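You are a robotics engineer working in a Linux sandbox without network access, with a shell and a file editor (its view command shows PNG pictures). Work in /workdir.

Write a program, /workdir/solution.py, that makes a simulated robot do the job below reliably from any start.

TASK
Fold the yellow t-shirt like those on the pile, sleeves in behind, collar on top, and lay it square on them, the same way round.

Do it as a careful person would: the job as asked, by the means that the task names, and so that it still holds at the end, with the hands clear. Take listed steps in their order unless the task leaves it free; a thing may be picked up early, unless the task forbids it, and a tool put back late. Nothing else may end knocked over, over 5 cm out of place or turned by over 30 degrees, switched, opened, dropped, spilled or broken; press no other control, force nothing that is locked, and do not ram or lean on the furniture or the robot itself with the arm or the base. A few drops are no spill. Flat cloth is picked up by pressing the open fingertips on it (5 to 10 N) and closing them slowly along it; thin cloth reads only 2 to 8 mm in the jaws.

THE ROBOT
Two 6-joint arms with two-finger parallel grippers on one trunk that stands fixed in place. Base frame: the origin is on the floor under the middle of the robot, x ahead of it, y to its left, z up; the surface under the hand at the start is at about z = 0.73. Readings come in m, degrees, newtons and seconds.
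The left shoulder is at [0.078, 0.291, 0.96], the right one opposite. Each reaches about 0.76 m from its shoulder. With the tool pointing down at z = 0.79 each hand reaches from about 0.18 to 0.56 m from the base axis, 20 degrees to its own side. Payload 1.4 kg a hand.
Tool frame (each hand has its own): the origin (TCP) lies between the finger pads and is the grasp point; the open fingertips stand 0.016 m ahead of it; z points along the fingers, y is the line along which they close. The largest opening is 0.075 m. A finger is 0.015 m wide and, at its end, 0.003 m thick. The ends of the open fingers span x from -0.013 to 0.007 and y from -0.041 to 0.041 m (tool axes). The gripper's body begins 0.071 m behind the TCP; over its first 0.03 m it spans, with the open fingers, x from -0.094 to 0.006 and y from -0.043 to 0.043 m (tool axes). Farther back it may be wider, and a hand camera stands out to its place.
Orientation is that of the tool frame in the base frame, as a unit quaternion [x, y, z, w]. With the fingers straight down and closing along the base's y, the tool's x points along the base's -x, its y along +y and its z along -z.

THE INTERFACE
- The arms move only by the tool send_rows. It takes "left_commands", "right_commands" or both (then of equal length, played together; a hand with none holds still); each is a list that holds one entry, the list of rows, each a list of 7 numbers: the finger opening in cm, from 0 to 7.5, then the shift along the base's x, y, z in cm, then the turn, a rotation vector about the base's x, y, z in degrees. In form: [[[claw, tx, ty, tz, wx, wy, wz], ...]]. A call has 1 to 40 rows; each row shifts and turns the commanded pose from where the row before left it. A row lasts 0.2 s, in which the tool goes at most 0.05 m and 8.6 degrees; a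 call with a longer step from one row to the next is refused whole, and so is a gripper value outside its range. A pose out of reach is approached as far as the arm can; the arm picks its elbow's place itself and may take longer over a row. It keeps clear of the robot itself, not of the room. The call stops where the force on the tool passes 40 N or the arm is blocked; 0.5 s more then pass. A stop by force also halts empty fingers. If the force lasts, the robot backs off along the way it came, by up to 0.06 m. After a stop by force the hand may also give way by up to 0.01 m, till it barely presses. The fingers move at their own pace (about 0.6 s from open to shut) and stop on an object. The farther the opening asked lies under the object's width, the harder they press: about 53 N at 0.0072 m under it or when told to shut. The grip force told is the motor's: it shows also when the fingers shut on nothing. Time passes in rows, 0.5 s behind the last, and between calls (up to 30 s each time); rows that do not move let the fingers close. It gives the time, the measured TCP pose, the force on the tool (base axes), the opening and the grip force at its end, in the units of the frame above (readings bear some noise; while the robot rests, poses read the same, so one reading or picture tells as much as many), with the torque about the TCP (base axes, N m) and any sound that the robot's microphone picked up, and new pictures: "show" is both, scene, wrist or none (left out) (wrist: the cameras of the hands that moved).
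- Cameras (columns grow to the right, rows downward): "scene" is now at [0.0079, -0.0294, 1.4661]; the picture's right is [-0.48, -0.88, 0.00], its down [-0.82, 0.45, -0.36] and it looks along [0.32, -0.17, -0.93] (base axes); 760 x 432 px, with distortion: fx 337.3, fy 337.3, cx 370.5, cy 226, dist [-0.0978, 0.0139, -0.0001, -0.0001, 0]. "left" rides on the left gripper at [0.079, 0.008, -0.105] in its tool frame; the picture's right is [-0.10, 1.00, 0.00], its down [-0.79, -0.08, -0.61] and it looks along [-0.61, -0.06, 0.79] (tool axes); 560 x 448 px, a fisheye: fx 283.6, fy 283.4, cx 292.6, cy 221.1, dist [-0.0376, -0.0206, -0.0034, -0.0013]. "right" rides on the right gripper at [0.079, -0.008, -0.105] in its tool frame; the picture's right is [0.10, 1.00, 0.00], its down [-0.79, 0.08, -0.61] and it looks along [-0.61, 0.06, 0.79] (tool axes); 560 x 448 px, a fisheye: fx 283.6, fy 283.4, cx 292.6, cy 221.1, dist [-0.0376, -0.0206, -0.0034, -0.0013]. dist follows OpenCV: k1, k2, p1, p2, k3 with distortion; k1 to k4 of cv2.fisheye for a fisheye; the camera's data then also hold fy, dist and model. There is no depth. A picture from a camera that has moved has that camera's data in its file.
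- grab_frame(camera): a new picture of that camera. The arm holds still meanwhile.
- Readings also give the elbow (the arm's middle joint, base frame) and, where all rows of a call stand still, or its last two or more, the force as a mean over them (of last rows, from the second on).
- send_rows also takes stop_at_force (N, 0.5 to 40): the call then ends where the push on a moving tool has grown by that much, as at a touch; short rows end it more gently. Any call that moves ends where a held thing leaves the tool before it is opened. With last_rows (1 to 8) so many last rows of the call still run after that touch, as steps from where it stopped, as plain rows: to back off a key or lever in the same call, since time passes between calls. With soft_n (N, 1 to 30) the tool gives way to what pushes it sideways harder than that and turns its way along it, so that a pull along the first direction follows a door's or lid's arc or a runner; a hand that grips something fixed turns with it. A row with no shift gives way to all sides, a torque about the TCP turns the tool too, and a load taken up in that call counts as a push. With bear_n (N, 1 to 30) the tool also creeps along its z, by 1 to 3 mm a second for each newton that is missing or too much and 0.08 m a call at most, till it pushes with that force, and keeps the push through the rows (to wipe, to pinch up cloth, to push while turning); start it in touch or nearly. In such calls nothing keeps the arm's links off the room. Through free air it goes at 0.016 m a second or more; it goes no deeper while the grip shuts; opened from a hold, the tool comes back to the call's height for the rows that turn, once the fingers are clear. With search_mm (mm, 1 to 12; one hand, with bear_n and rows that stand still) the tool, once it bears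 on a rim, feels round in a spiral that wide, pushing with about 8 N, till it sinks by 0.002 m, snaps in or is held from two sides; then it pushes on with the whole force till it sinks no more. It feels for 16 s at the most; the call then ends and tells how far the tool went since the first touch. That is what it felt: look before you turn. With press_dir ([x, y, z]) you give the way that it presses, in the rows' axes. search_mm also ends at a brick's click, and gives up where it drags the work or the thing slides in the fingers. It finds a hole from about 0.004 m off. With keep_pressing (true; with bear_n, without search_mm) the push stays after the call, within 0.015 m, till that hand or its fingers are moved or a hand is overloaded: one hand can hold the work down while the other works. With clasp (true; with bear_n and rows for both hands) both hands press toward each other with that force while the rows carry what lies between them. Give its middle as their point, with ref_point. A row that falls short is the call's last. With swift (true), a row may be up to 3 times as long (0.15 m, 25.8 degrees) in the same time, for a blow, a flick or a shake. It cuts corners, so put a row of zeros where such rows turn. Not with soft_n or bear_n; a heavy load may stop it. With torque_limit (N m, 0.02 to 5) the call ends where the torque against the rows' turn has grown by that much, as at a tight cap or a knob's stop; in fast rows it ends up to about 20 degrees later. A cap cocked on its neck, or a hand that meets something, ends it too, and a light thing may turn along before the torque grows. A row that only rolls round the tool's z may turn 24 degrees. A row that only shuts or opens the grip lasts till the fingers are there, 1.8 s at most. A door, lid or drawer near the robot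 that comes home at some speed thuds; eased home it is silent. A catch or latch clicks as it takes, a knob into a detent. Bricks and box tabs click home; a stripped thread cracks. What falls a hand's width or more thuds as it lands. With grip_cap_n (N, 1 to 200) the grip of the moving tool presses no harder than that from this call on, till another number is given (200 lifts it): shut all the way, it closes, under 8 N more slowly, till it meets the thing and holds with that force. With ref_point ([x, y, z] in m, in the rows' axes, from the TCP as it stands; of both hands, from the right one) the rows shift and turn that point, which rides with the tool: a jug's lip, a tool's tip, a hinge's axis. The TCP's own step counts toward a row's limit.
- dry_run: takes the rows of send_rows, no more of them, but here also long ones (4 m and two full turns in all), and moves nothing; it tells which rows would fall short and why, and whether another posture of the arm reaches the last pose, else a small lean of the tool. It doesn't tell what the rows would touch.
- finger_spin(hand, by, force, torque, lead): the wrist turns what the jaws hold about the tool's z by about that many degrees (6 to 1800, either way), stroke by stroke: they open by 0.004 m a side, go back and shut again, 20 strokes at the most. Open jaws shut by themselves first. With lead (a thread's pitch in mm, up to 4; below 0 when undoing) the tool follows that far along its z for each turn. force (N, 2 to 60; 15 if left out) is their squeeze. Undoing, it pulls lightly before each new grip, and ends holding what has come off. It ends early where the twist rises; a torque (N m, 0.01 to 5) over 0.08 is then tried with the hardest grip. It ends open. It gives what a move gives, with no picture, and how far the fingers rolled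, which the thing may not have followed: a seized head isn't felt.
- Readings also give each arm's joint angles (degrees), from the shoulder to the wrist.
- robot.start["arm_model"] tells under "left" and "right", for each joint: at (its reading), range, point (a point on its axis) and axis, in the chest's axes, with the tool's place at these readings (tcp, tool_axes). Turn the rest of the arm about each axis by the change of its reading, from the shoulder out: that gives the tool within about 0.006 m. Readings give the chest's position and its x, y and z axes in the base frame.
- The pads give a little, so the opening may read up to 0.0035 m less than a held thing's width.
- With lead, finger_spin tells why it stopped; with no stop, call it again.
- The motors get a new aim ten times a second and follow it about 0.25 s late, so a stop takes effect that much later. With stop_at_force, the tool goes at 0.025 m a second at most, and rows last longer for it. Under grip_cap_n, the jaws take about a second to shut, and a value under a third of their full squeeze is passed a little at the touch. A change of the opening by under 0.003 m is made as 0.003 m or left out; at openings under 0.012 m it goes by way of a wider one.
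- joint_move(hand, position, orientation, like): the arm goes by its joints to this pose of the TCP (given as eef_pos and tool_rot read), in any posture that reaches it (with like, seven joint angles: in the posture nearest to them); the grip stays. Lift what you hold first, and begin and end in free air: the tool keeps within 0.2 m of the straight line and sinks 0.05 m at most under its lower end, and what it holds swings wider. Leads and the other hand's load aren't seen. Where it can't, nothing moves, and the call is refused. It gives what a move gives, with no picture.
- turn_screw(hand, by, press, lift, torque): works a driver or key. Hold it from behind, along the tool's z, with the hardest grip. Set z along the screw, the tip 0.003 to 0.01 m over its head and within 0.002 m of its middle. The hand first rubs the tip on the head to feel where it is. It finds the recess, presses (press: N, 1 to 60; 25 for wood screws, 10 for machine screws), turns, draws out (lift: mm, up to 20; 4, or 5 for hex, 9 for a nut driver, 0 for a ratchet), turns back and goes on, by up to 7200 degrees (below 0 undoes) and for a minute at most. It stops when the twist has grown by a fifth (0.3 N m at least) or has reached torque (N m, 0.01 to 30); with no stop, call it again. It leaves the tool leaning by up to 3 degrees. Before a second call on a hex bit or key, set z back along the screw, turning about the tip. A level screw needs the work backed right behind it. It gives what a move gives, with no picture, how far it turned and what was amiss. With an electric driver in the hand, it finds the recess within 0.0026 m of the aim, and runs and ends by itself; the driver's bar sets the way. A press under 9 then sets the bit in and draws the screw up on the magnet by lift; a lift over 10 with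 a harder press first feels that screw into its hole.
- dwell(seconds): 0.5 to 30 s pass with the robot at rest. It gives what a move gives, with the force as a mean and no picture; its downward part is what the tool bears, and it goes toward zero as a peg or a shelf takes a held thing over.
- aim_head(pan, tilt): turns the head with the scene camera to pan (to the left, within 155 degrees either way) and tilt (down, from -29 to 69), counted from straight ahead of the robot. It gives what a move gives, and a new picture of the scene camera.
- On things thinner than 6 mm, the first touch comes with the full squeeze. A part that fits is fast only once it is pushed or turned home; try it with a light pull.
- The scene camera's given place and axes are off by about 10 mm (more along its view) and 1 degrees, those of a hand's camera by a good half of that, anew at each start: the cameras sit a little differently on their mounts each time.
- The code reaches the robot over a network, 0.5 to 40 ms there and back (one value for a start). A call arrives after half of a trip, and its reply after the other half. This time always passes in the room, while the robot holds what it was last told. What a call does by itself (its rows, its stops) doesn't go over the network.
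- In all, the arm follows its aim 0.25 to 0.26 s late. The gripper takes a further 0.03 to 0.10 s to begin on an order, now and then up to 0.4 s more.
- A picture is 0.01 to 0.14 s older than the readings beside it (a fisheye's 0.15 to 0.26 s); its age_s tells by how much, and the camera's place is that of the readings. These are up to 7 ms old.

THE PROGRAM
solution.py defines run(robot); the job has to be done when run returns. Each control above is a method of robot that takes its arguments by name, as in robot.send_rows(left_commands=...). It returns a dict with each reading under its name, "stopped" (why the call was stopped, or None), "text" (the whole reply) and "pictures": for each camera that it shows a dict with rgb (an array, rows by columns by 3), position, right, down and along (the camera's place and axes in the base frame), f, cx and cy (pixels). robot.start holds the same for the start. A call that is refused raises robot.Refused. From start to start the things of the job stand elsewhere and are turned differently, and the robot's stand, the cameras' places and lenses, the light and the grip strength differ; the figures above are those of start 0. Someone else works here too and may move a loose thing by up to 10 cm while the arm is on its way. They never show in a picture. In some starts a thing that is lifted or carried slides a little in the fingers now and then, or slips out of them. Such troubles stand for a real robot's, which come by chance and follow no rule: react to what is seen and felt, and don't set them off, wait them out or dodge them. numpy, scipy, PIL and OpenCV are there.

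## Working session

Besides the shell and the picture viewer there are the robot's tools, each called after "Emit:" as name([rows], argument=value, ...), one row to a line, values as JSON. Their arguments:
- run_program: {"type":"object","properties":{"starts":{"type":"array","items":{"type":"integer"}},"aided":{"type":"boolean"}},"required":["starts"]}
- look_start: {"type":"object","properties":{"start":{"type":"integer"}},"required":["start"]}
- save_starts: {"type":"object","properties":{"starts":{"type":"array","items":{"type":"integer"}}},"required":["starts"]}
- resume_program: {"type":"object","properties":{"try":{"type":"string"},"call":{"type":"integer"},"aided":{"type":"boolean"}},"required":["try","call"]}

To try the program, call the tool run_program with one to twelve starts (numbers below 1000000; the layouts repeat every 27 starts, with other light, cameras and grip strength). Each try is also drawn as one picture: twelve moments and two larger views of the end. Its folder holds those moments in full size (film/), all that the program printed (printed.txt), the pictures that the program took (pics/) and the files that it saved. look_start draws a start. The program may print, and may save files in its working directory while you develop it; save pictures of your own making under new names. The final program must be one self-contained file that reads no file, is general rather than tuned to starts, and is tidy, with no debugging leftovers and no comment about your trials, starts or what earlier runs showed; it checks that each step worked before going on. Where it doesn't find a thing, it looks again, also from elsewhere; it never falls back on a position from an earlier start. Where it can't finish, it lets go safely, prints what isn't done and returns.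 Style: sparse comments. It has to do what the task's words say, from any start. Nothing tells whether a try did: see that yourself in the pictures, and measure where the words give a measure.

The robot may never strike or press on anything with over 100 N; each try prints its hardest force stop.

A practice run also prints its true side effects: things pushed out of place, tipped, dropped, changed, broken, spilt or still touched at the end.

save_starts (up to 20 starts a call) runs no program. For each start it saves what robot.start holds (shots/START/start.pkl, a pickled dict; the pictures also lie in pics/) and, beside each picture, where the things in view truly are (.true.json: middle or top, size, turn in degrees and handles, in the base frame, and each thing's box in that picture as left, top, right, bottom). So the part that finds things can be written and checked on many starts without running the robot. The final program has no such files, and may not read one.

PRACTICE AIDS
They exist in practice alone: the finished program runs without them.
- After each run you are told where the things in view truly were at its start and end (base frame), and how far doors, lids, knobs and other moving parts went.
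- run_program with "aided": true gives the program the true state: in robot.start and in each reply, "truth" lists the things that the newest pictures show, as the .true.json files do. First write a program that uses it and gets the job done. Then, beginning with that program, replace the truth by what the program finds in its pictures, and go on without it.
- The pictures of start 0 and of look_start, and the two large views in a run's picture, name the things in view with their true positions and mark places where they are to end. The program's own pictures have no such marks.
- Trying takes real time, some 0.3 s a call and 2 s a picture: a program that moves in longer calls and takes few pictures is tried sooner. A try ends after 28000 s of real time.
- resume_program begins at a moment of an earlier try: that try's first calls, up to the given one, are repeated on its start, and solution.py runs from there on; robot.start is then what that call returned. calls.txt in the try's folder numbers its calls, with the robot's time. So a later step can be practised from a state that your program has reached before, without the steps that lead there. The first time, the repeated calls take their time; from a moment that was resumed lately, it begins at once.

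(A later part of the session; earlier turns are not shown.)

Emit:
run_program(starts=[3,10,24,19,16,12,8,7,6,20,5,14], aided=true)

```text
start 3: the program ran to its end; ended at 117 s after 39 calls; force stops 0; side effects: none; picture: runs/026_start3/film.png
truly, at the start (base frame, m): yellow t-shirt middle [0.403, -0.061, 0.732], its own corners (two of the hem, then the upper outer ends) [[0.194, 0.084, 0.732], [0.202, -0.217, 0.732], [0.51, -0.288, 0.733], [0.497, 0.172, 0.733]], the middle of its top edge [0.583, -0.056, 0.732], 100% lying open; folded yellow t-shirt middle [0.376, 0.347, 0.76], turned -85.0 degrees; checked towel middle [0.256, -0.441, 0.752], its own corners [[0.225, -0.335, 0.731], [0.184, -0.404, 0.731], [0.321, -0.559, 0.731], [0.336, -0.385, 0.737]], 22% lying open; folded yellow t-shirt middle [0.37, 0.352, 0.74], turned -88.0 degrees; teal tray middle [0.522, -0.46, 0.742], turned -90.0 degrees
truly, at the end (base frame, m): yellow t-shirt middle [0.363, 0.355, 0.786], its own corners (two of the hem, then the upper outer ends) [[0.354, 0.415, 0.772], [0.367, 0.28, 0.772], [0.414, 0.36, 0.772], [0.426, 0.415, 0.773]], the middle of its top edge [0.462, 0.349, 0.772], 31% lying open; folded yellow t-shirt middle [0.376, 0.347, 0.76], turned -85.0 degrees; folded yellow t-shirt middle [0.37, 0.352, 0.74], turned -88.0 degrees; checked towel middle [0.256, -0.441, 0.752], its own corners [[0.225, -0.335, 0.731], [0.184, -0.404, 0.731], [0.321, -0.559, 0.731], [0.336, -0.385, 0.737]], 22% lying open; second window handle middle [0.679, -0.244, 1.327], turned to 0.0 degrees (shut 0.0, open 90.0); teal tray middle [0.522, -0.46, 0.742], turned -90.0 degrees
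truly, parts that move: second window handle turns from 0 (shut) to 90 (open) degrees: 0 at the start, 0 to 0 on the way, 0 at the end

start 10: the program ran to its end; ended at 120 s after 38 calls; force stops 0; side effects: none; picture: runs/026_start10/film.png
truly, at the start (base frame, m): yellow t-shirt middle [0.411, -0.02, 0.732], its own corners (two of the hem, then the upper outer ends) [[0.209, 0.135, 0.732], [0.202, -0.166, 0.732], [0.506, -0.253, 0.733], [0.517, 0.208, 0.733]], the middle of its top edge [0.591, -0.024, 0.732], 100% lying open; checked towel middle [0.256, -0.441, 0.752], its own corners [[0.225, -0.335, 0.731], [0.184, -0.404, 0.731], [0.321, -0.559, 0.731], [0.336, -0.385, 0.737]], 22% lying open; folded yellow t-shirt middle [0.394, 0.407, 0.76], turned -96.0 degrees; folded yellow t-shirt middle [0.388, 0.412, 0.74], turned -99.0 degrees; teal tray middle [0.522, -0.46, 0.742], turned -90.0 degrees
truly, at the end (base frame, m): yellow t-shirt middle [0.412, 0.396, 0.79], its own corners (two of the hem, then the upper outer ends) [[0.406, 0.473, 0.772], [0.452, 0.342, 0.772], [0.492, 0.357, 0.771], [0.45, 0.383, 0.803]], the middle of its top edge [0.481, 0.382, 0.785], 22% lying open; folded yellow t-shirt middle [0.389, 0.393, 0.76], turned -102.0 degrees; folded yellow t-shirt middle [0.383, 0.402, 0.74], turned -104.0 degrees; checked towel middle [0.256, -0.441, 0.752], its own corners [[0.225, -0.335, 0.731], [0.184, -0.404, 0.731], [0.321, -0.559, 0.731], [0.336, -0.385, 0.737]], 22% lying open; second window handle middle [0.679, -0.244, 1.327], turned to 0.0 degrees (shut 0.0, open 90.0); teal tray middle [0.522, -0.46, 0.742], turned -90.0 degrees
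truly, parts that move: second window handle turns from 0 (shut) to 90 (open) degrees: 0 at the start, 0 to 0 on the way, 0 at the end

start 24: the program ran to its end; ended at 133 s after 43 calls; force stops 0; side effects: tee pile was pushed out of place; picture: runs/026_start24/film.png
truly, at the start (base frame, m): yellow t-shirt middle [0.424, 0.062, 0.732], its own corners (two of the hem, then the upper outer ends) [[0.242, 0.24, 0.732], [0.2, -0.058, 0.732], [0.491, -0.18, 0.733], [0.556, 0.276, 0.733]], the middle of its top edge [0.602, 0.037, 0.732], 100% lying open; folded yellow t-shirt middle [0.551, 0.469, 0.76], turned -88.0 degrees; checked towel middle [0.306, -0.391, 0.752], its own corners [[0.275, -0.285, 0.731], [0.234, -0.354, 0.731], [0.371, -0.509, 0.731], [0.386, -0.335, 0.737]], 22% lying open; folded yellow t-shirt middle [0.545, 0.473, 0.74], turned -90.0 degrees
truly, at the end (base frame, m): yellow t-shirt middle [0.406, 0.002, 0.745], its own corners (two of the hem, then the upper outer ends) [[0.385, 0.049, 0.731], [0.401, -0.07, 0.731], [0.445, 0.01, 0.733], [0.462, -0.02, 0.744]], the middle of its top edge [0.503, 0.01, 0.733], 29% lying open; checked towel middle [0.306, -0.391, 0.752], its own corners [[0.275, -0.285, 0.731], [0.234, -0.354, 0.731], [0.371, -0.509, 0.731], [0.386, -0.335, 0.737]], 22% lying open; teal tray middle [0.572, -0.41, 0.742], turned -90.0 degrees
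Not done: the shirt is not folded on the pile; the pile is not seen

start 19: the program ran to its end; ended at 185 s after 64 calls; force stops 0; side effects: none; picture: runs/026_start19/film.png
truly, at the start (base frame, m): yellow t-shirt middle [0.409, 0.01, 0.732], its own corners (two of the hem, then the upper outer ends) [[0.198, 0.152, 0.732], [0.21, -0.149, 0.732], [0.519, -0.216, 0.733], [0.501, 0.244, 0.733]], the middle of its top edge [0.589, 0.017, 0.732], 100% lying open; checked towel middle [0.256, -0.441, 0.752], its own corners [[0.225, -0.335, 0.731], [0.184, -0.404, 0.731], [0.321, -0.559, 0.731], [0.336, -0.385, 0.737]], 22% lying open; folded yellow t-shirt middle [0.468, 0.353, 0.76], turned -84.0 degrees; folded yellow t-shirt middle [0.462, 0.359, 0.74], turned -86.0 degrees
truly, at the end (base frame, m): yellow t-shirt middle [0.462, 0.343, 0.789], its own corners (two of the hem, then the upper outer ends) [[0.436, 0.394, 0.777], [0.486, 0.304, 0.772], [0.503, 0.364, 0.777], [0.525, 0.342, 0.784]], the middle of its top edge [0.547, 0.358, 0.772], 26% lying open; folded yellow t-shirt middle [0.471, 0.336, 0.76], turned -87.0 degrees; checked towel middle [0.256, -0.441, 0.752], its own corners [[0.225, -0.335, 0.731], [0.184, -0.404, 0.731], [0.321, -0.559, 0.731], [0.336, -0.385, 0.737]], 22% lying open; folded yellow t-shirt middle [0.464, 0.337, 0.74], turned -89.0 degrees; second window handle middle [0.679, -0.244, 1.327], turned to 0.0 degrees (shut 0.0, open 90.0); teal tray middle [0.522, -0.46, 0.742], turned -90.0 degrees
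truly, parts that move: second window handle turns from 0 (shut) to 90 (open) degrees: 0 at the start, 0 to 0 on the way, 0 at the end

start 16: the program ran to its end; ended at 115 s after 38 calls; force stops 0; side effects: none; picture: runs/026_start16/film.png
truly, at the start (base frame, m): yellow t-shirt middle [0.466, -0.034, 0.732], its own corners (two of the hem, then the upper outer ends) [[0.271, 0.129, 0.732], [0.251, -0.171, 0.732], [0.551, -0.271, 0.733], [0.582, 0.188, 0.733]], the middle of its top edge [0.646, -0.047, 0.732], 100% lying open; folded yellow t-shirt middle [0.321, 0.321, 0.76], turned -82.0 degrees; folded yellow t-shirt middle [0.314, 0.328, 0.74], turned -85.0 degrees; checked towel middle [0.306, -0.491, 0.752], its own corners [[0.275, -0.385, 0.731], [0.234, -0.454, 0.731], [0.371, -0.609, 0.731], [0.386, -0.435, 0.737]], 22% lying open
truly, at the end (base frame, m): yellow t-shirt middle [0.309, 0.323, 0.785], its own corners (two of the hem, then the upper outer ends) [[0.348, 0.413, 0.772], [0.331, 0.239, 0.772], [0.358, 0.316, 0.772], [0.376, 0.411, 0.772]], the middle of its top edge [0.401, 0.31, 0.772], 32% lying open; folded yellow t-shirt middle [0.32, 0.322, 0.76], turned -82.0 degrees; folded yellow t-shirt middle [0.314, 0.329, 0.74], turned -85.0 degrees; checked towel middle [0.306, -0.491, 0.752], its own corners [[0.275, -0.385, 0.731], [0.234, -0.454, 0.731], [0.371, -0.609, 0.731], [0.386, -0.435, 0.737]], 22% lying open

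start 12: the program ran to its end; ended at 149 s after 48 calls; force stops 0; side effects: none; picture: runs/026_start12/film.png
truly, at the start (base frame, m): yellow t-shirt middle [0.406, 0.053, 0.732], its own corners (two of the hem, then the upper outer ends) [[0.195, 0.195, 0.732], [0.208, -0.106, 0.732], [0.517, -0.173, 0.733], [0.497, 0.287, 0.733]], the middle of its top edge [0.586, 0.061, 0.732], 100% lying open; checked towel middle [0.256, -0.341, 0.752], its own corners [[0.225, -0.235, 0.731], [0.184, -0.304, 0.731], [0.321, -0.459, 0.731], [0.336, -0.285, 0.737]], 22% lying open; folded yellow t-shirt middle [0.414, 0.509, 0.76], turned -110.0 degrees; folded yellow t-shirt middle [0.406, 0.515, 0.74], turned -113.0 degrees
truly, at the end (base frame, m): yellow t-shirt middle [0.383, 0.477, 0.786], its own corners (two of the hem, then the upper outer ends) [[0.44, 0.562, 0.772], [0.351, 0.43, 0.772], [0.426, 0.48, 0.777], [0.398, 0.427, 0.791]], the middle of its top edge [0.474, 0.429, 0.772], 28% lying open; checked towel middle [0.256, -0.341, 0.752], its own corners [[0.225, -0.235, 0.731], [0.184, -0.304, 0.731], [0.321, -0.459, 0.731], [0.336, -0.285, 0.737]], 22% lying open; folded yellow t-shirt middle [0.404, 0.493, 0.76], turned -110.0 degrees; folded yellow t-shirt middle [0.395, 0.493, 0.74], turned -112.0 degrees; teal tray middle [0.522, -0.36, 0.742], turned -90.0 degrees
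truly, parts that move: second window handle turns from 0 (shut) to 90 (open) degrees: 0 at the start, 0 to 0 on the way, 0 at the end

start 8: the program ran to its end; ended at 119 s after 38 calls; force stops 0; side effects: none; picture: runs/026_start8/film.png
truly, at the start (base frame, m): yellow t-shirt middle [0.425, 0.026, 0.732], its own corners (two of the hem, then the upper outer ends) [[0.216, 0.171, 0.732], [0.224, -0.13, 0.732], [0.532, -0.201, 0.733], [0.519, 0.259, 0.733]], the middle of its top edge [0.605, 0.031, 0.732], 100% lying open; folded yellow t-shirt middle [0.388, 0.383, 0.76], turned -67.0 degrees; folded yellow t-shirt middle [0.38, 0.389, 0.74], turned -70.0 degrees; checked towel middle [0.256, -0.441, 0.752], its own corners [[0.225, -0.335, 0.731], [0.184, -0.404, 0.731], [0.321, -0.559, 0.731], [0.336, -0.385, 0.737]], 22% lying open; teal tray middle [0.522, -0.46, 0.742], turned -90.0 degrees
truly, at the end (base frame, m): yellow t-shirt middle [0.375, 0.378, 0.789], its own corners (two of the hem, then the upper outer ends) [[0.372, 0.433, 0.772], [0.412, 0.355, 0.773], [0.445, 0.39, 0.772], [0.437, 0.373, 0.776]], the middle of its top edge [0.456, 0.422, 0.772], 26% lying open; folded yellow t-shirt middle [0.389, 0.371, 0.76], turned -67.0 degrees; folded yellow t-shirt middle [0.38, 0.378, 0.74], turned -70.0 degrees; checked towel middle [0.256, -0.441, 0.752], its own corners [[0.225, -0.335, 0.731], [0.184, -0.404, 0.731], [0.321, -0.559, 0.731], [0.336, -0.385, 0.737]], 22% lying open; teal tray middle [0.522, -0.46, 0.742], turned -90.0 degrees

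start 7: the program ran to its end; ended at 124 s after 38 calls; force stops 0; side effects: none; picture: runs/026_start7/film.png
truly, at the start (base frame, m): yellow t-shirt middle [0.492, -0.072, 0.732], its own corners (two of the hem, then the upper outer ends) [[0.271, 0.054, 0.732], [0.306, -0.245, 0.732], [0.619, -0.289, 0.733], [0.565, 0.169, 0.733]], the middle of its top edge [0.671, -0.051, 0.732], 100% lying open; checked towel middle [0.356, -0.492, 0.752], its own corners [[0.325, -0.385, 0.731], [0.284, -0.454, 0.731], [0.421, -0.609, 0.731], [0.436, -0.435, 0.737]], 22% lying open; folded yellow t-shirt middle [0.512, 0.317, 0.76], turned -104.0 degrees; folded yellow t-shirt middle [0.505, 0.323, 0.74], turned -107.0 degrees
truly, at the end (base frame, m): yellow t-shirt middle [0.499, 0.329, 0.789], its own corners (two of the hem, then the upper outer ends) [[0.521, 0.385, 0.792], [0.542, 0.28, 0.772], [0.552, 0.339, 0.786], [0.555, 0.327, 0.772]], the middle of its top edge [0.588, 0.294, 0.772], 26% lying open; folded yellow t-shirt middle [0.512, 0.317, 0.76], turned -104.0 degrees; checked towel middle [0.356, -0.492, 0.752], its own corners [[0.325, -0.385, 0.731], [0.284, -0.454, 0.731], [0.421, -0.609, 0.731], [0.436, -0.435, 0.737]], 22% lying open; folded yellow t-shirt middle [0.505, 0.322, 0.74], turned -107.0 degrees
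truly, parts that move: door lever turns from 0 (shut) to 40 (open) degrees: -0 at the start, -0 to -0 on the way, -0 at the end

start 6: the program ran to its end; ended at 165 s after 53 calls; force stops 0; side effects: none; picture: runs/026_start6/film.png
truly, at the start (base frame, m): yellow t-shirt middle [0.382, 0.021, 0.732], its own corners (two of the hem, then the upper outer ends) [[0.18, 0.176, 0.732], [0.174, -0.125, 0.733], [0.478, -0.212, 0.733], [0.488, 0.249, 0.733]], the middle of its top edge [0.562, 0.017, 0.732], 100% lying open; checked towel middle [0.257, -0.391, 0.752], its own corners [[0.225, -0.285, 0.731], [0.184, -0.354, 0.731], [0.321, -0.508, 0.731], [0.336, -0.335, 0.737]], 22% lying open; folded yellow t-shirt middle [0.408, 0.45, 0.76], turned -84.0 degrees; folded yellow t-shirt middle [0.401, 0.457, 0.74], turned -87.0 degrees; teal tray middle [0.522, -0.41, 0.742], turned -90.0 degrees
truly, at the end (base frame, m): yellow t-shirt middle [0.392, 0.439, 0.788], its own corners (two of the hem, then the upper outer ends) [[0.401, 0.492, 0.772], [0.431, 0.384, 0.788], [0.45, 0.4, 0.772], [0.458, 0.446, 0.772]], the middle of its top edge [0.491, 0.44, 0.772], 30% lying open; folded yellow t-shirt middle [0.406, 0.433, 0.76], turned -84.0 degrees; checked towel middle [0.257, -0.391, 0.752], its own corners [[0.225, -0.285, 0.731], [0.184, -0.354, 0.731], [0.321, -0.508, 0.731], [0.336, -0.335, 0.737]], 22% lying open; folded yellow t-shirt middle [0.4, 0.437, 0.74], turned -86.0 degrees; teal tray middle [0.522, -0.41, 0.742], turned -90.0 degrees
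truly, parts that move: second window handle turns from 0 (shut) to 90 (open) degrees: 0 at the start, 0 to 0 on the way, 0 at the end

start 20: the program ran to its end; ended at 116 s after 38 calls; force stops 0; side effects: none; picture: runs/026_start20/film.png
truly, at the start (base frame, m): yellow t-shirt middle [0.406, -0.05, 0.732], its own corners (two of the hem, then the upper outer ends) [[0.213, 0.116, 0.732], [0.19, -0.184, 0.732], [0.489, -0.287, 0.733], [0.524, 0.172, 0.733]], the middle of its top edge [0.585, -0.063, 0.732], 100% lying open; folded yellow t-shirt middle [0.316, 0.335, 0.76], turned -79.0 degrees; folded yellow t-shirt middle [0.309, 0.341, 0.74], turned -81.0 degrees; checked towel middle [0.256, -0.491, 0.752], its own corners [[0.225, -0.385, 0.731], [0.184, -0.454, 0.731], [0.321, -0.609, 0.731], [0.336, -0.435, 0.737]], 22% lying open
truly, at the end (base frame, m): yellow t-shirt middle [0.306, 0.334, 0.787], its own corners (two of the hem, then the upper outer ends) [[0.326, 0.381, 0.772], [0.345, 0.291, 0.772], [0.366, 0.35, 0.772], [0.354, 0.37, 0.771]], the middle of its top edge [0.4, 0.334, 0.772], 28% lying open; folded yellow t-shirt middle [0.316, 0.335, 0.76], turned -79.0 degrees; folded yellow t-shirt middle [0.309, 0.341, 0.74], turned -81.0 degrees; checked towel middle [0.256, -0.491, 0.752], its own corners [[0.225, -0.385, 0.731], [0.184, -0.454, 0.731], [0.321, -0.609, 0.731], [0.336, -0.435, 0.737]], 22% lying open; teal tray middle [0.522, -0.51, 0.742], turned -90.0 degrees
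truly, parts that move: second window handle turns from 0 (shut) to 90 (open) degrees: 0 at the start, 0 to 0 on the way, 0 at the end

start 5: the program ran to its end; ended at 113 s after 38 calls; force stops 0; side effects: none; picture: runs/026_start5/film.png
truly, at the start (base frame, m): yellow t-shirt middle [0.382, -0.122, 0.732], its own corners (two of the hem, then the upper outer ends) [[0.17, 0.019, 0.732], [0.184, -0.282, 0.732], [0.493, -0.347, 0.733], [0.472, 0.113, 0.733]], the middle of its top edge [0.562, -0.113, 0.732], 100% lying open; folded yellow t-shirt middle [0.356, 0.284, 0.76], turned -103.0 degrees; folded yellow t-shirt middle [0.349, 0.29, 0.74], turned -106.0 degrees; checked towel middle [0.307, -0.541, 0.752], its own corners [[0.275, -0.435, 0.731], [0.234, -0.504, 0.731], [0.371, -0.658, 0.731], [0.386, -0.485, 0.737]], 22% lying open
truly, at the end (base frame, m): yellow t-shirt middle [0.339, 0.289, 0.786], its own corners (two of the hem, then the upper outer ends) [[0.378, 0.331, 0.772], [0.39, 0.218, 0.772], [0.399, 0.281, 0.779], [0.391, 0.286, 0.772]], the middle of its top edge [0.426, 0.257, 0.772], 29% lying open; folded yellow t-shirt middle [0.356, 0.284, 0.76], turned -103.0 degrees; folded yellow t-shirt middle [0.349, 0.29, 0.74], turned -106.0 degrees; checked towel middle [0.307, -0.541, 0.752], its own corners [[0.275, -0.435, 0.731], [0.234, -0.504, 0.731], [0.371, -0.658, 0.731], [0.386, -0.485, 0.737]], 22% lying open; second window handle middle [0.729, -0.344, 1.327], turned to 0.0 degrees (shut 0.0, open 90.0)
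truly, parts that move: door lever turns from 0 (shut) to 40 (open) degrees: -0 at the start, -0 to -0 on the way, -0 at the end; second window handle turns from 0 (shut) to 90 (open) degrees: 0 at the start, 0 to 0 on the way, 0 at the end

start 14: the program ran to its end; ended at 121 s after 38 calls; force stops 0; side effects: none; picture: runs/026_start14/film.png
truly, at the start (base frame, m): yellow t-shirt middle [0.385, -0.056, 0.732], its own corners (two of the hem, then the upper outer ends) [[0.176, 0.089, 0.732], [0.184, -0.212, 0.732], [0.492, -0.284, 0.733], [0.48, 0.177, 0.733]], the middle of its top edge [0.565, -0.051, 0.732], 100% lying open; checked towel middle [0.306, -0.441, 0.752], its own corners [[0.275, -0.335, 0.731], [0.234, -0.404, 0.731], [0.371, -0.559, 0.731], [0.386, -0.385, 0.737]], 22% lying open; folded yellow t-shirt middle [0.381, 0.391, 0.76], turned -115.0 degrees; folded yellow t-shirt middle [0.373, 0.398, 0.74], turned -118.0 degrees; teal tray middle [0.572, -0.46, 0.742], turned -90.0 degrees
truly, at the end (base frame, m): yellow t-shirt middle [0.362, 0.399, 0.787], its own corners (two of the hem, then the upper outer ends) [[0.387, 0.442, 0.772], [0.344, 0.379, 0.772], [0.435, 0.374, 0.772], [0.399, 0.393, 0.772]], the middle of its top edge [0.45, 0.347, 0.772], 29% lying open; folded yellow t-shirt middle [0.379, 0.388, 0.76], turned -116.0 degrees; checked towel middle [0.306, -0.441, 0.752], its own corners [[0.275, -0.335, 0.731], [0.234, -0.404, 0.731], [0.371, -0.559, 0.731], [0.386, -0.385, 0.737]], 22% lying open; folded yellow t-shirt middle [0.371, 0.395, 0.74], turned -118.0 degrees
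```

```bash
cd /workdir && wc -l src/*.py && cat src/1_head.py src/2_kin.py
```

```text
   67 src/1_head.py
  197 src/2_kin.py
  228 src/3_see.py
  408 src/4_job.py
   60 src/5_debug.py
  960 total
"""Folds the flat t-shirt (sides under, then the lower half under) and lays it on the pile."""
import cv2
import numpy as np
from scipy.ndimage import binary_fill_holes, map_coordinates
from scipy.optimize import least_squares
from scipy.spatial.transform import Rotation as Rot

A = np.array
UP = A([0, 0, 1.0])
SIDE = {'left': 1, 'right': -1}
TABLE = 0.73
PILE_HEIGHT = 0.041
TIP = A([0.004, 0, 0.016])


class Unfinished(Exception):
    pass


class Again(Unfinished):
    pass


def unit(a):
    return A([np.cos(np.radians(a)), np.sin(np.radians(a)), 0])


def heading_of(d):
    return np.degrees(np.arctan2(d[1], d[0]))


def dot(a, b):
    return (a * b).sum(-1, keepdims=True)


def other(hand):
    return 'left' if hand == 'right' else 'right'


def turn(angles):
    """(yaw, tilt, lean): tilt points the fingers ahead along yaw, lean to the left of it."""
    a = np.asarray(angles, float)
    return Rot.from_euler('ZXY', a[..., [0, 2, 1]] * [1, 1, -1] + [0, 0, 180], degrees=True)


def angles_of(R):
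    e = (R * turn((0, 0, 0)).inv()).as_euler('ZXY', degrees=True)
    return A([e[0], -e[2], e[1]])


class Frame:
    """A place and heading on the table: u runs toward the collar, v to the left of that."""

    def __init__(self, origin, heading):
        self.origin, self.heading = A([*origin[:2], TABLE]), heading
        self.e, self.n = unit(heading), unit(heading + 90)

    def at(self, u, v=0.0, z=0.0):
        return self.origin + self.e * u + self.n * v + UP * z

    def local(self, P):
        return (P[..., :2] - self.origin[:2]) @ A([self.e[:2], self.n[:2]]).T

    def moved(self, u, v=0.0, angle=0.0):
        return Frame(self.at(u, v), self.heading + angle)


# ---------------------------------------------------------------- the arms' shape and reach

SHELL = A([[x, y, z, 0.004] for x in (-0.092, 0.004) for y in (-0.052, 0.052) for z in (-0.073, -0.101)]
          + [[0.079 + a, b, -0.105 + c, 0.004] for a in (-0.015, 0.015) for b in (-0.015, 0.015) for c in (-0.015, 0.015)]
          + [[-0.06, 0, -0.045, 0.006], [-0.03, 0, -0.02, 0.006], [-0.044, 0, -0.125, 0.033]])
HAND_BALLS = A([[-0.06, -0.025, -0.09, 0.022], [-0.06, 0.025, -0.09, 0.022], [-0.02, -0.02, -0.084, 0.022],
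                [-0.02, 0.02, -0.084, 0.022], [-0.047, 0, -0.135, 0.027], [0.079, 0, -0.11, 0.018],
                [0.04, 0, -0.118, 0.008], [-0.02, 0, -0.035, 0.02], [0, 0, 0, 0.015]])
WRIST_BALLS = A([[0.005, 0.009, 0.031], [0.07, 0.021, 0.032], [0.074, -0.009, 0.03], [0.012, 0.078, 0.037],
                 [0.009, 0.056, 0.045]])
FORE_BALLS = A([[0.008, 0, 0.044], [0.049, 0, 0.03], [0.09, 0.02, 0.033], [0.13, 0.035, 0.038], [0.17, 0.04, 0.04],
                [0.21, 0.04, 0.04], [0.252, 0, 0.05]])
RADII = np.r_[HAND_BALLS[:, 3], WRIST_BALLS[:, 2], FORE_BALLS[:, 2], 0.07, 0.05, 0.045, 0.045]
UPPER, FORE, WRIST = 0.264, 0.2521, 0.0739
STIFFNESS = A([80, 85, 100, 18, 20, 30])


def chain(hand, tip, M):
    """Joint places, joint axes and joint overshoots of an arm, for tool axes M (n, 3, 3)."""
    base = A([0.06, 0.3 * SIDE[hand], 0.96])
    wrist = tip - M @ (TIP + [0.044, 0, 0.1675])
    er = (wrist - base) * [1, 1, 0]
    er /= np.sqrt(dot(er, er))
    z = M[..., 2]
    pitch = np.arctan2(dot(z, er), z[:, 2:]) % (2 * np.pi)
    fore = wrist - WRIST * (np.sin(pitch) * er + np.cos(pitch) * UP)
    r, h = dot(fore - base, er) - 0.02, fore[:, 2:] - base[2]
    span = np.hypot(r, h)
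    bend = np.arccos(np.clip((span ** 2 - UPPER ** 2 - FORE ** 2) / (2 * UPPER * FORE), -1, 1))
    q2 = np.arctan2(r, h) - np.arctan2(FORE * np.sin(bend), UPPER + FORE * np.cos(bend))
    q4 = np.degrees(pitch - q2 - bend) - 13.74
    out = np.sin(pitch) * UP - np.cos(pitch) * er
    q6 = np.degrees(np.arctan2(dot(M[..., 1], out), -dot(M[..., 0], out)))
    shoulder = base + 0.02 * er
    elbow = shoulder + UPPER * (np.sin(q2) * er + np.cos(q2) * UP)
    across = np.cross(UP, er)
    places = np.stack([base + 0 * er, shoulder, elbow, fore, wrist, wrist], 1)
    axes = np.stack([UP + 0 * er, across, across, across, out, z], 1)
    return places, axes, np.hstack([span - 0.497, 0.15 - span, 0.002 * (abs(q4) - 82), 0.002 * (abs(q6) - 112)])


def pressing(hand, tip, R, force):
    """The pose to ask of the soft joints so that the tip stays in its pose and presses down with this force."""
    if not force:
        return tip, R
    places, axes, _ = chain(hand, tip, R.as_matrix()[None])
    bends = -force * np.cross(axes[0], tip - places[0])[:, 2] / STIFFNESS
    for place, axis, bend in list(zip(places[0], axes[0], bends))[::-1]:
        spin = Rot.from_rotvec(axis * bend)
        tip, R = place + spin.apply(tip - place), spin * R
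    return tip, R


def arm_balls(hand, tip, M):
    places, axes, joints = chain(hand, tip, M)
    shoulder, elbow, fore, wrist = (places[:, i, None] for i in range(1, 5))
    along = (elbow - fore) / FORE
    balls = [tip + (HAND_BALLS[:, :3] - TIP) @ M.transpose(0, 2, 1),
             wrist + WRIST_BALLS[:, :1] * axes[:, 4, None] + WRIST_BALLS[:, 1:2] * (fore - wrist) / WRIST,
             fore + FORE_BALLS[:, :1] * along + FORE_BALLS[:, 1:2] * np.cross(axes[:, 2, None], along),
             shoulder + (elbow - shoulder) * A([[0], [0.25], [0.5], [0.75]])]
    return np.hstack(balls), joints


def outside(*gaps):
    g = np.stack(gaps)
    return np.sqrt((np.maximum(g, 0) ** 2).sum(0)) + np.minimum(g.max(0), 0)


class Stop:
    """A point of a path: fingertip places on the map, tool angles and opening (cm) by hand."""

    def __init__(self, tips, angles=None, claw=None, press=0.0, step=0.04, rows=1):
        self.tips, self.angles, self.press, self.step, self.rows = tips, angles or {}, press, step, rows
        self.claw = claw if isinstance(claw, dict) else {} if claw is None else dict.fromkeys(tips, claw)


class Room:
    """What the arms have to keep clear of: table, walls, sill, stand, pile and each other."""

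    def __init__(self, drift, wall, pile):
        self.drift, self.wall, self.pile, self.pile_height = drift, wall, pile, PILE_HEIGHT
        self.side = max(0.58, pile.origin[1] + 0.25)

    def strain(self, tips, angles):
        """Overshoots (m) of reach and clearance for angles (n, hands, 3)."""
        over, arms = [], []
        for i, (hand, tip) in enumerate(tips.items()):
            M = turn(angles[:, i]).as_matrix()
            tip = tip - self.drift[hand]
            balls, joints = arm_balls(hand, tip, M)
            arms.append(balls)
            P = np.hstack([tip + (SHELL[:, :3] - TIP) @ M.transpose(0, 2, 1), balls[:, 9:15]])
            x, y, z = np.moveaxis(P, -1, 0)
            stand = np.minimum(outside(x - 0.165, z - 0.865, 0.79 - z), outside(np.hypot(x - 0.06, abs(y) - 0.3) - 0.068, z - 1.02))
            P = P + self.drift[hand]
            x, y, z = np.moveaxis(P, -1, 0)
            u, v = np.moveaxis(abs(self.pile.local(P)), -1, 0)
            gaps = [np.where(np.arange(P.shape[1]) < 16, z - TABLE, 1), self.wall - x, self.side - y, stand,
                    outside(self.wall - 0.062 - x, abs(z - 0.915) - 0.02) - 0.014,
                    outside(u - 0.105, v - 0.095, z - TABLE - self.pile_height)]
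            over += [joints, 0.012 - (np.stack(gaps, 1) - np.r_[SHELL[:, 3], RADII[9:15] + 0.003]).min(2)]
        if len(arms) == 2:
            apart = np.linalg.norm(arms[0][:, :, None] - arms[1][:, None], axis=3) - RADII[:, None] - RADII
            over.append(0.036 - apart.min((1, 2))[:, None])
        return np.hstack(over)

    def postures(self, stop, stiff=(1.5, 1, 1), guess=None):
        """The angles nearest to the stop's that are in reach and clear, their overshoot and their cost."""
        hands = list(stop.tips)
        wish = A([stop.angles[h] for h in hands], float).ravel()
        weight = A([stiff[h] if isinstance(stiff, dict) else stiff for h in hands]).ravel()

        def cost(X):
            over = self.strain(stop.tips, X.reshape(len(X), -1, 3))
            return np.hstack([(X - wish) * weight, 8000 * np.maximum(over, 0)])

        def slope(x):
            c = cost(np.vstack([x, x + 0.05 * np.eye(len(x))]))
            return (c[1:] - c[0]).T / 0.05

        first = A([{**stop.angles, **(guess or {})}[h] for h in hands], float).ravel()
        best = None
        for k in ([0, 0, 0], [0, 20, 0], [0, -12, 0], [25, 10, 0], [-25, 10, 0]):
            fit = least_squares(lambda x: cost(x[None])[0], first + np.tile(k, len(hands)), slope, max_nfev=25, xtol=1e-3, ftol=1e-3)
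            if best is None or fit.cost < best.cost:
                best = fit
            if best.fun[len(wish):].max() < 12:
                break
        return dict(zip(hands, best.x.reshape(-1, 3))), best.fun[len(wish):].max() / 8000, best.cost

    def route(self, stops, stiff=(1.5, 1, 1), guess=None):
        for stop in stops:
            stop.angles = guess = self.postures(stop, stiff, guess)[0]
        return stops


class Arms:
    """Plays paths as rows. A hand's drift is its fingertips' place on the map less their reading."""

    def __init__(self, robot):
        self.robot, self.last = robot, robot.start
        self.aim = {h: self.read(h) for h in SIDE}
        self.asked = dict(self.aim)
        self.claw = {h: min(7.5, 100 * self.gap(h)) for h in SIDE}
        self.drift = {h: np.zeros(3) for h in SIDE}

    def read(self, hand):
        R = Rot.from_quat(self.last[hand + '_tool_rot'])
        return A(self.last[hand + '_eef_pos']) + R.apply(TIP), R

    def gap(self, hand):
        return self.last[hand + '_finger_gap']

    def tip(self, hand):
        return self.aim[hand][0] + self.drift[hand]

    def angles(self):
        return {h: angles_of(self.aim[h][1]) for h in SIDE}

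    def rows(self, stops):
        rows = {h: [] for h in SIDE if any(h in stop.tips for stop in stops)}
        for stop in stops:
            before, claws = dict(self.asked), dict(self.claw)
            for h, tip in stop.tips.items():
                self.aim[h] = tip - self.drift[h], turn(stop.angles[h]) if h in stop.angles else self.aim[h][1]
                self.asked[h] = pressing(h, *self.aim[h], stop.press)
            self.claw.update(stop.claw)
            shifts = {h: self.asked[h][0] - before[h][0] for h in rows}
            spins = {h: (self.asked[h][1] * before[h][1].inv()).as_rotvec(degrees=True) for h in rows}
            n = int(np.ceil(max(stop.rows, *(np.linalg.norm(shifts[h]) / stop.step for h in rows),
                                *(np.linalg.norm(spins[h]) / 8 for h in rows))))
            f = np.arange(n + 1)[:, None] / n
            for h in rows:
                tcp = shifts[h] * f - (Rot.from_rotvec(spins[h] * f, degrees=True) * before[h][1]).apply(TIP)
                claw = np.clip(claws[h] + (self.claw[h] - claws[h]) * f[1:], 0, 7.5)
                rows[h] += np.hstack([claw, 100 * np.diff(tcp, axis=0), np.tile(spins[h] / n, (n, 1))]).tolist()
        return rows

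    def go(self, stops, show=None):
        """True if the whole path was played."""
        rows = self.rows(stops)
        count = len(next(iter(rows.values())))
        for i in range(0, count, 40):
            extra = {'show': show} if show and i + 40 >= count else {}
            self.last = self.robot.send_rows(**{h + '_commands': [r[i:i + 40]] for h, r in rows.items()}, **extra)
            if self.last['stopped'] or 'out of reach' in self.last['text']:
                for h in rows:
                    self.aim[h] = self.asked[h] = self.read(h)
                return False
        return True

    def must(self, stops, show=None):
        if not self.go(stops, show):
            raise Again('an arm is held up on its way')
```

```bash
cd /workdir && cat src/3_see.py
```

```text
# ---------------------------------------------------------------- seeing

RES = 0.002
ORIGIN = A([0.08, -0.56])
GRID = ORIGIN + RES * np.stack(np.mgrid[:370, :660], -1)
HALF = [(0, 0.1505), (0.232, 0.15), (0.217, 0.187), (0.299, 0.238), (0.323, 0.2), (0.347, 0.157), (0.361, 0.122),
        (0.382, 0.069), (0.397, 0.051), (0.387, 0.031), (0.384, 0.012)]
OUTLINE = HALF + [(u, -v) for u, v in HALF[::-1]]
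LENGTH, PRINT = 0.397, 0.269


def axes_of(cam):
    return A([cam['right'], cam['down'], cam['along']])


def project(cam, P):
    x, y, z = np.moveaxis((P - cam['position']) @ axes_of(cam).T, -1, 0)
    k = cam['dist']
    if cam['model'] == 'fisheye':
        r = np.hypot(x, y) + 1e-12
        t = np.arctan2(r, z)
        scale = t * np.polyval([*k[3::-1], 1], t * t) / r
    else:
        z = np.maximum(z, 0.05)
        scale = np.polyval([k[4], k[1], k[0], 1], np.minimum((x * x + y * y) / z ** 2, 3)) / z
    return np.stack([cam['f'] * x * scale + cam['cx'], cam['fy'] * y * scale + cam['cy']], -1)


def fisheye_rays(cam, pixels):
    p = (pixels - [cam['cx'], cam['cy']]) / [cam['f'], cam['fy']]
    r = t = np.sqrt(dot(p, p)) + 1e-9
    for _ in range(8):
        t = r / np.polyval([*cam['dist'][3::-1], 1], np.minimum(t * t, 1.3))
    return np.hstack([p / r * np.sin(t), np.cos(t)]) @ axes_of(cam)


def morph(mask, kind, size):
    return cv2.morphologyEx(mask.astype('u1'), kind, np.ones((size, size), 'u1')) > 0


def colours(rgb):
    """Masks of the cloth, and of the green and red parts of its print."""
    r, g, b = np.moveaxis(cv2.GaussianBlur(np.ascontiguousarray(rgb), (0, 0), 0.7).astype('f4'), -1, 0)
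    top, tint, size = np.maximum(r, g) + 12, np.log((r + 4) / (g + 4)), rgb.shape[0] // 5 | 1
    yellow = (np.minimum(r, g) - b) / top > 0.3
    plain = (yellow & (abs(tint - 0.15) < 0.2)).astype('f4')
    usual = (cv2.blur(tint * plain, (size, size)) + 0.0015) / (cv2.blur(plain, (size, size)) + 0.01)
    inside = morph(yellow, cv2.MORPH_CLOSE, size)
    green = inside & (tint < usual - 0.27) & ((g - b) / top > 0.14)
    red = inside & (tint > np.maximum(usual + 0.27, 0.38)) & ((r - b) / top > 0.45)
    return morph(yellow | green | red, cv2.MORPH_CLOSE, 3), green, red


def largest(mask):
    """The mask without its lesser pieces."""
    _, label, stats, _ = cv2.connectedComponentsWithStats(mask.astype('u1'))
    area = np.r_[0, stats[1:, cv2.CC_STAT_AREA]]
    return (area > 0.3 * area.max())[label]


def pieces(mask, least):
    count, label, stats, _ = cv2.connectedComponentsWithStats(mask.astype('u1'))
    return [label == i for i in range(1, count) if stats[i, cv2.CC_STAT_AREA] * RES ** 2 > least]


def border(mask):
    """Places (row, column) half way between the pixels of a mask and their neighbours outside it."""
    return np.vstack([np.argwhere(mask[1:] != mask[:-1]) + [0.5, 0], np.argwhere(mask[:, 1:] != mask[:, :-1]) + [0, 0.5]])


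def distance_field(mask):
    outer, inner = (cv2.distanceTransform(m.astype('u1'), cv2.DIST_L2, 0) for m in (~mask, mask))
    field = np.where(mask, 0.5 - inner, np.minimum(outer, 200) - 0.5) * RES
    return lambda P: map_coordinates(field, ((P[:, :2] - ORIGIN) / RES).T, order=1, mode='nearest')


def drawn(shirt):
    corners = (A([shirt.at(u, v)[:2] for u, v in OUTLINE]) - ORIGIN)[:, ::-1] / RES
    return cv2.fillPoly(np.zeros(GRID.shape[:2], 'u1'), [np.round(corners * 16).astype('i4')], 1, shift=4) > 0


class Layer:
    """Edges on the map that a hand camera's edges of the same colour mask are matched with."""

    def __init__(self, colour, mask, height, blur, trusted=None):
        self.colour, self.field, self.z, self.blur = colour, distance_field(mask), TABLE + height, blur
        self.trusted = trusted or (lambda P: True)


class View:
    """The scene picture as seen from straight above, true for things of the given height."""

    def __init__(self, cam, height):
        self.height = height
        pixels = project(cam, np.dstack([GRID, np.full(GRID.shape[:2], TABLE + height)])).astype('f4')
        self.rgb = cv2.remap(np.ascontiguousarray(cam['rgb']), pixels[..., 0], pixels[..., 1], cv2.INTER_CUBIC)
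        self.cloth, self.green, self.red = colours(self.rgb)

    def prints(self):
        """A frame for each print in view, at the middle of its green part."""
        pots = [GRID[m].mean(0) for m in pieces(self.red, 2e-4)]
        found = []
        for m in pieces(morph(self.green, cv2.MORPH_DILATE, 3), 8e-4):
            plant = GRID[m & self.green].mean(0)
            pot = min(pots, key=lambda p: np.linalg.norm(p - plant), default=plant)
            if 0.025 < np.linalg.norm(plant - pot) < 0.07:
                found.append(Frame(plant, heading_of(plant - pot)))
        return found

    def garment(self, mark):
        """The cloth that bears this print."""
        cell = tuple(np.round((mark.origin[:2] - ORIGIN) / RES).astype(int))
        for m in pieces(morph(self.cloth, cv2.MORPH_OPEN, 3), 0.01):
            m = binary_fill_holes(m)
            if m[cell]:
                return m
        raise Again('no cloth is seen round the print')

    def sides(self, frame, mask, rows):
        """The left and right edges (v) of the cloth at these places along it (u)."""
        u, v = frame.local(GRID[mask]).T
        bands = [v[abs(u - row) < 0.004] for row in rows]
        return A([(b.max(), b.min()) if len(b) else (0, 0) for b in bands])

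    def straightened(self, mark, mask, first, last):
        """The print's frame, set on the line midway between the cloth's sides."""
        rows = np.linspace(first, last, 15)
        middle = self.sides(mark, mask, rows).mean(1)
        i, j = np.triu_indices(len(rows), 3)
        slope = np.median((middle[j] - middle[i]) / (rows[j] - rows[i]))
        return mark.moved(0, np.median(middle - slope * rows), np.degrees(slope))

    def print_layers(self, blur):
        return [Layer(1, self.green, self.height, blur), Layer(2, self.red, self.height, blur)]

    def wall(self, shirt):
        """The mat's far edge shows where the wall begins."""
        collar = shirt.at(LENGTH)
        level = np.log(np.median(self.rgb[:, abs(GRID[0, :, 1] - collar[1]) < 0.17, 0], 1) + 8.0)
        x, rise = GRID[2:-2, 0, 0], level[4:] - level[:-4]
        edges = x[(x > collar[0] + 0.006) & (x < collar[0] + 0.25) & (rise > 0.13)]
        return (edges[0] if len(edges) else collar[0]) + 0.017

    def flat_shirt(self, mark, folded=0):
        """The frame of a flat shirt (origin at the hem), the share of its outline that agrees, and its scale."""
        def open_part(uv):
            return (uv[:, 0] > 0.06) & (abs(uv[:, 1]) < 0.27) & (uv[:, 1] * folded < 0.045)

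        model, frame = Frame((0.3, 0), 0), mark.moved(-PRINT)
        field = distance_field(drawn(model))
        P = ORIGIN + RES * border(self.garment(mark))
        P = P[open_part(frame.local(P))]

        def misses(x):
            return np.r_[field(Frame(x[:2], x[2]).local(P) / x[3] + model.origin[:2]), (x[3] - 1) * (5 if folded else 0.2)]

        x = [*frame.origin[:2], frame.heading, 1]
        for scale in (0.01, 0.003):
            x = least_squares(misses, x, loss='soft_l1' if scale > 0.005 else 'cauchy', f_scale=scale, x_scale=[0.01, 0.01, 2, 0.02]).x
        frame = Frame(x[:2], x[2]).moved((x[3] - 1) * PRINT)
        rim = ORIGIN + RES * border(drawn(frame))
        return frame, np.mean(abs(distance_field(self.cloth)(rim[open_part(frame.local(rim))])) < 0.012), x[3]


def finger_ends(tip, R, gap):
    return tip + R.apply([[0.003, s * (gap / 2 + 0.0015), 0] for s in (-1, 1)])


def lens_shift(cam, tip, R, gap):
    """The hand camera's true place less its given one (tool axes), from the dark fingertips against the cloth."""
    red = cv2.GaussianBlur(np.ascontiguousarray(cam['rgb']), (0, 0), 0.6)[..., 0].astype('f4')
    ends, seen = finger_ends(tip, R, gap), []
    for col, row in np.round(project(cam, ends)).astype(int):
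        patch = red[row - 45:row + 55, col - 45:col + 46]
        dark = patch < 0.5 * (np.percentile(patch[:12], 30) + np.percentile(patch[-15:], 10))
        label = cv2.connectedComponents(dark.astype('u1'))[1]
        finger = np.argwhere(label == np.bincount(label[-1], dark[-1]).argmax())
        top = finger[:, 0].min()
        if top < 3:
            return None
        seen.append([col - 45 + finger[finger[:, 0] < top + 3, 1].mean(), row - 45 + top])
    rays = fisheye_rays(cam, A(seen))
    across = np.eye(3) - rays[:, :, None] * rays[:, None]
    shift = R.inv().apply(np.linalg.solve(across.sum(0), np.einsum('nij,nj->i', across, ends)) - cam['position'])
    return shift if np.linalg.norm(shift) < 0.035 else None


def locate(cam, tip, R, gap, layers, prior, doubt):
    """The fingertips' place on the map less their reading, and the share of the picture's edges that agree."""
    cloth, *prints = colours(cam['rgb'])
    masks = [largest(cloth), *prints]
    ends = project(cam, finger_ends(tip, R, gap))
    middle, span = ends.mean(0), abs(ends[1, 0] - ends[0, 0]) / 2
    sets = []
    for layer in layers:
        pixels = border(masks[layer.colour])[::5, ::-1]
        right, down = (pixels - middle).T
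        free = ((down < -12) | (abs(right) > span + 25 + 0.8 * down)) & (down < 110)
        free &= np.hypot(pixels[:, 0] - cam['cx'], pixels[:, 1] - cam['cy']) < 0.93 * cam['f']
        rays = fisheye_rays(cam, pixels[free])
        reach = (layer.z - cam['position'][2]) / np.minimum(rays[:, 2], -1e-3)
        P = cam['position'] + prior + rays * reach[:, None]
        keep = (reach < 0.35) & (rays[:, 2] < -0.25) & (abs(layer.field(P)) < 0.1) & layer.trusted(P)
        sets.append((rays[keep], layer, np.hypot(layer.blur, 0.007 * reach[keep] / rays[keep, 2])))
    count = sum(len(rays) for rays, *_ in sets)
    if count < 25:
        return prior, 0.0

    def misses(x):
        spin = Rot.from_rotvec(x[3:]).as_matrix()
        eye, out = tip + x[:3] + spin @ (cam['position'] - tip), []
        for rays, layer, blur in sets:
            rays = rays @ spin.T
            out.append(layer.field(eye + rays * (layer.z - eye[2]) / np.minimum(rays[:, 2:], -0.05)) / blur)
        return np.concatenate(out)

    spread = A([doubt, doubt, 0.003, 0.05, 0.05, 0.06])
    x = start = np.r_[prior, 0, 0, 0]
    for wide in (8, 3, 1.2):
        def cost(x):
            m = misses(x)
            return np.r_[np.sign(m) * wide * np.sqrt(np.log1p((m / wide) ** 2) * 25 / count), (x - start) / spread]

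        x = least_squares(cost, x, x_scale=spread, max_nfev=25, xtol=1e-4, ftol=1e-4).x
    locate.info = x, count  # DEBUG
    return x[:3] * [1, 1, 0], np.mean(abs(misses(x)) < 1.5)
```

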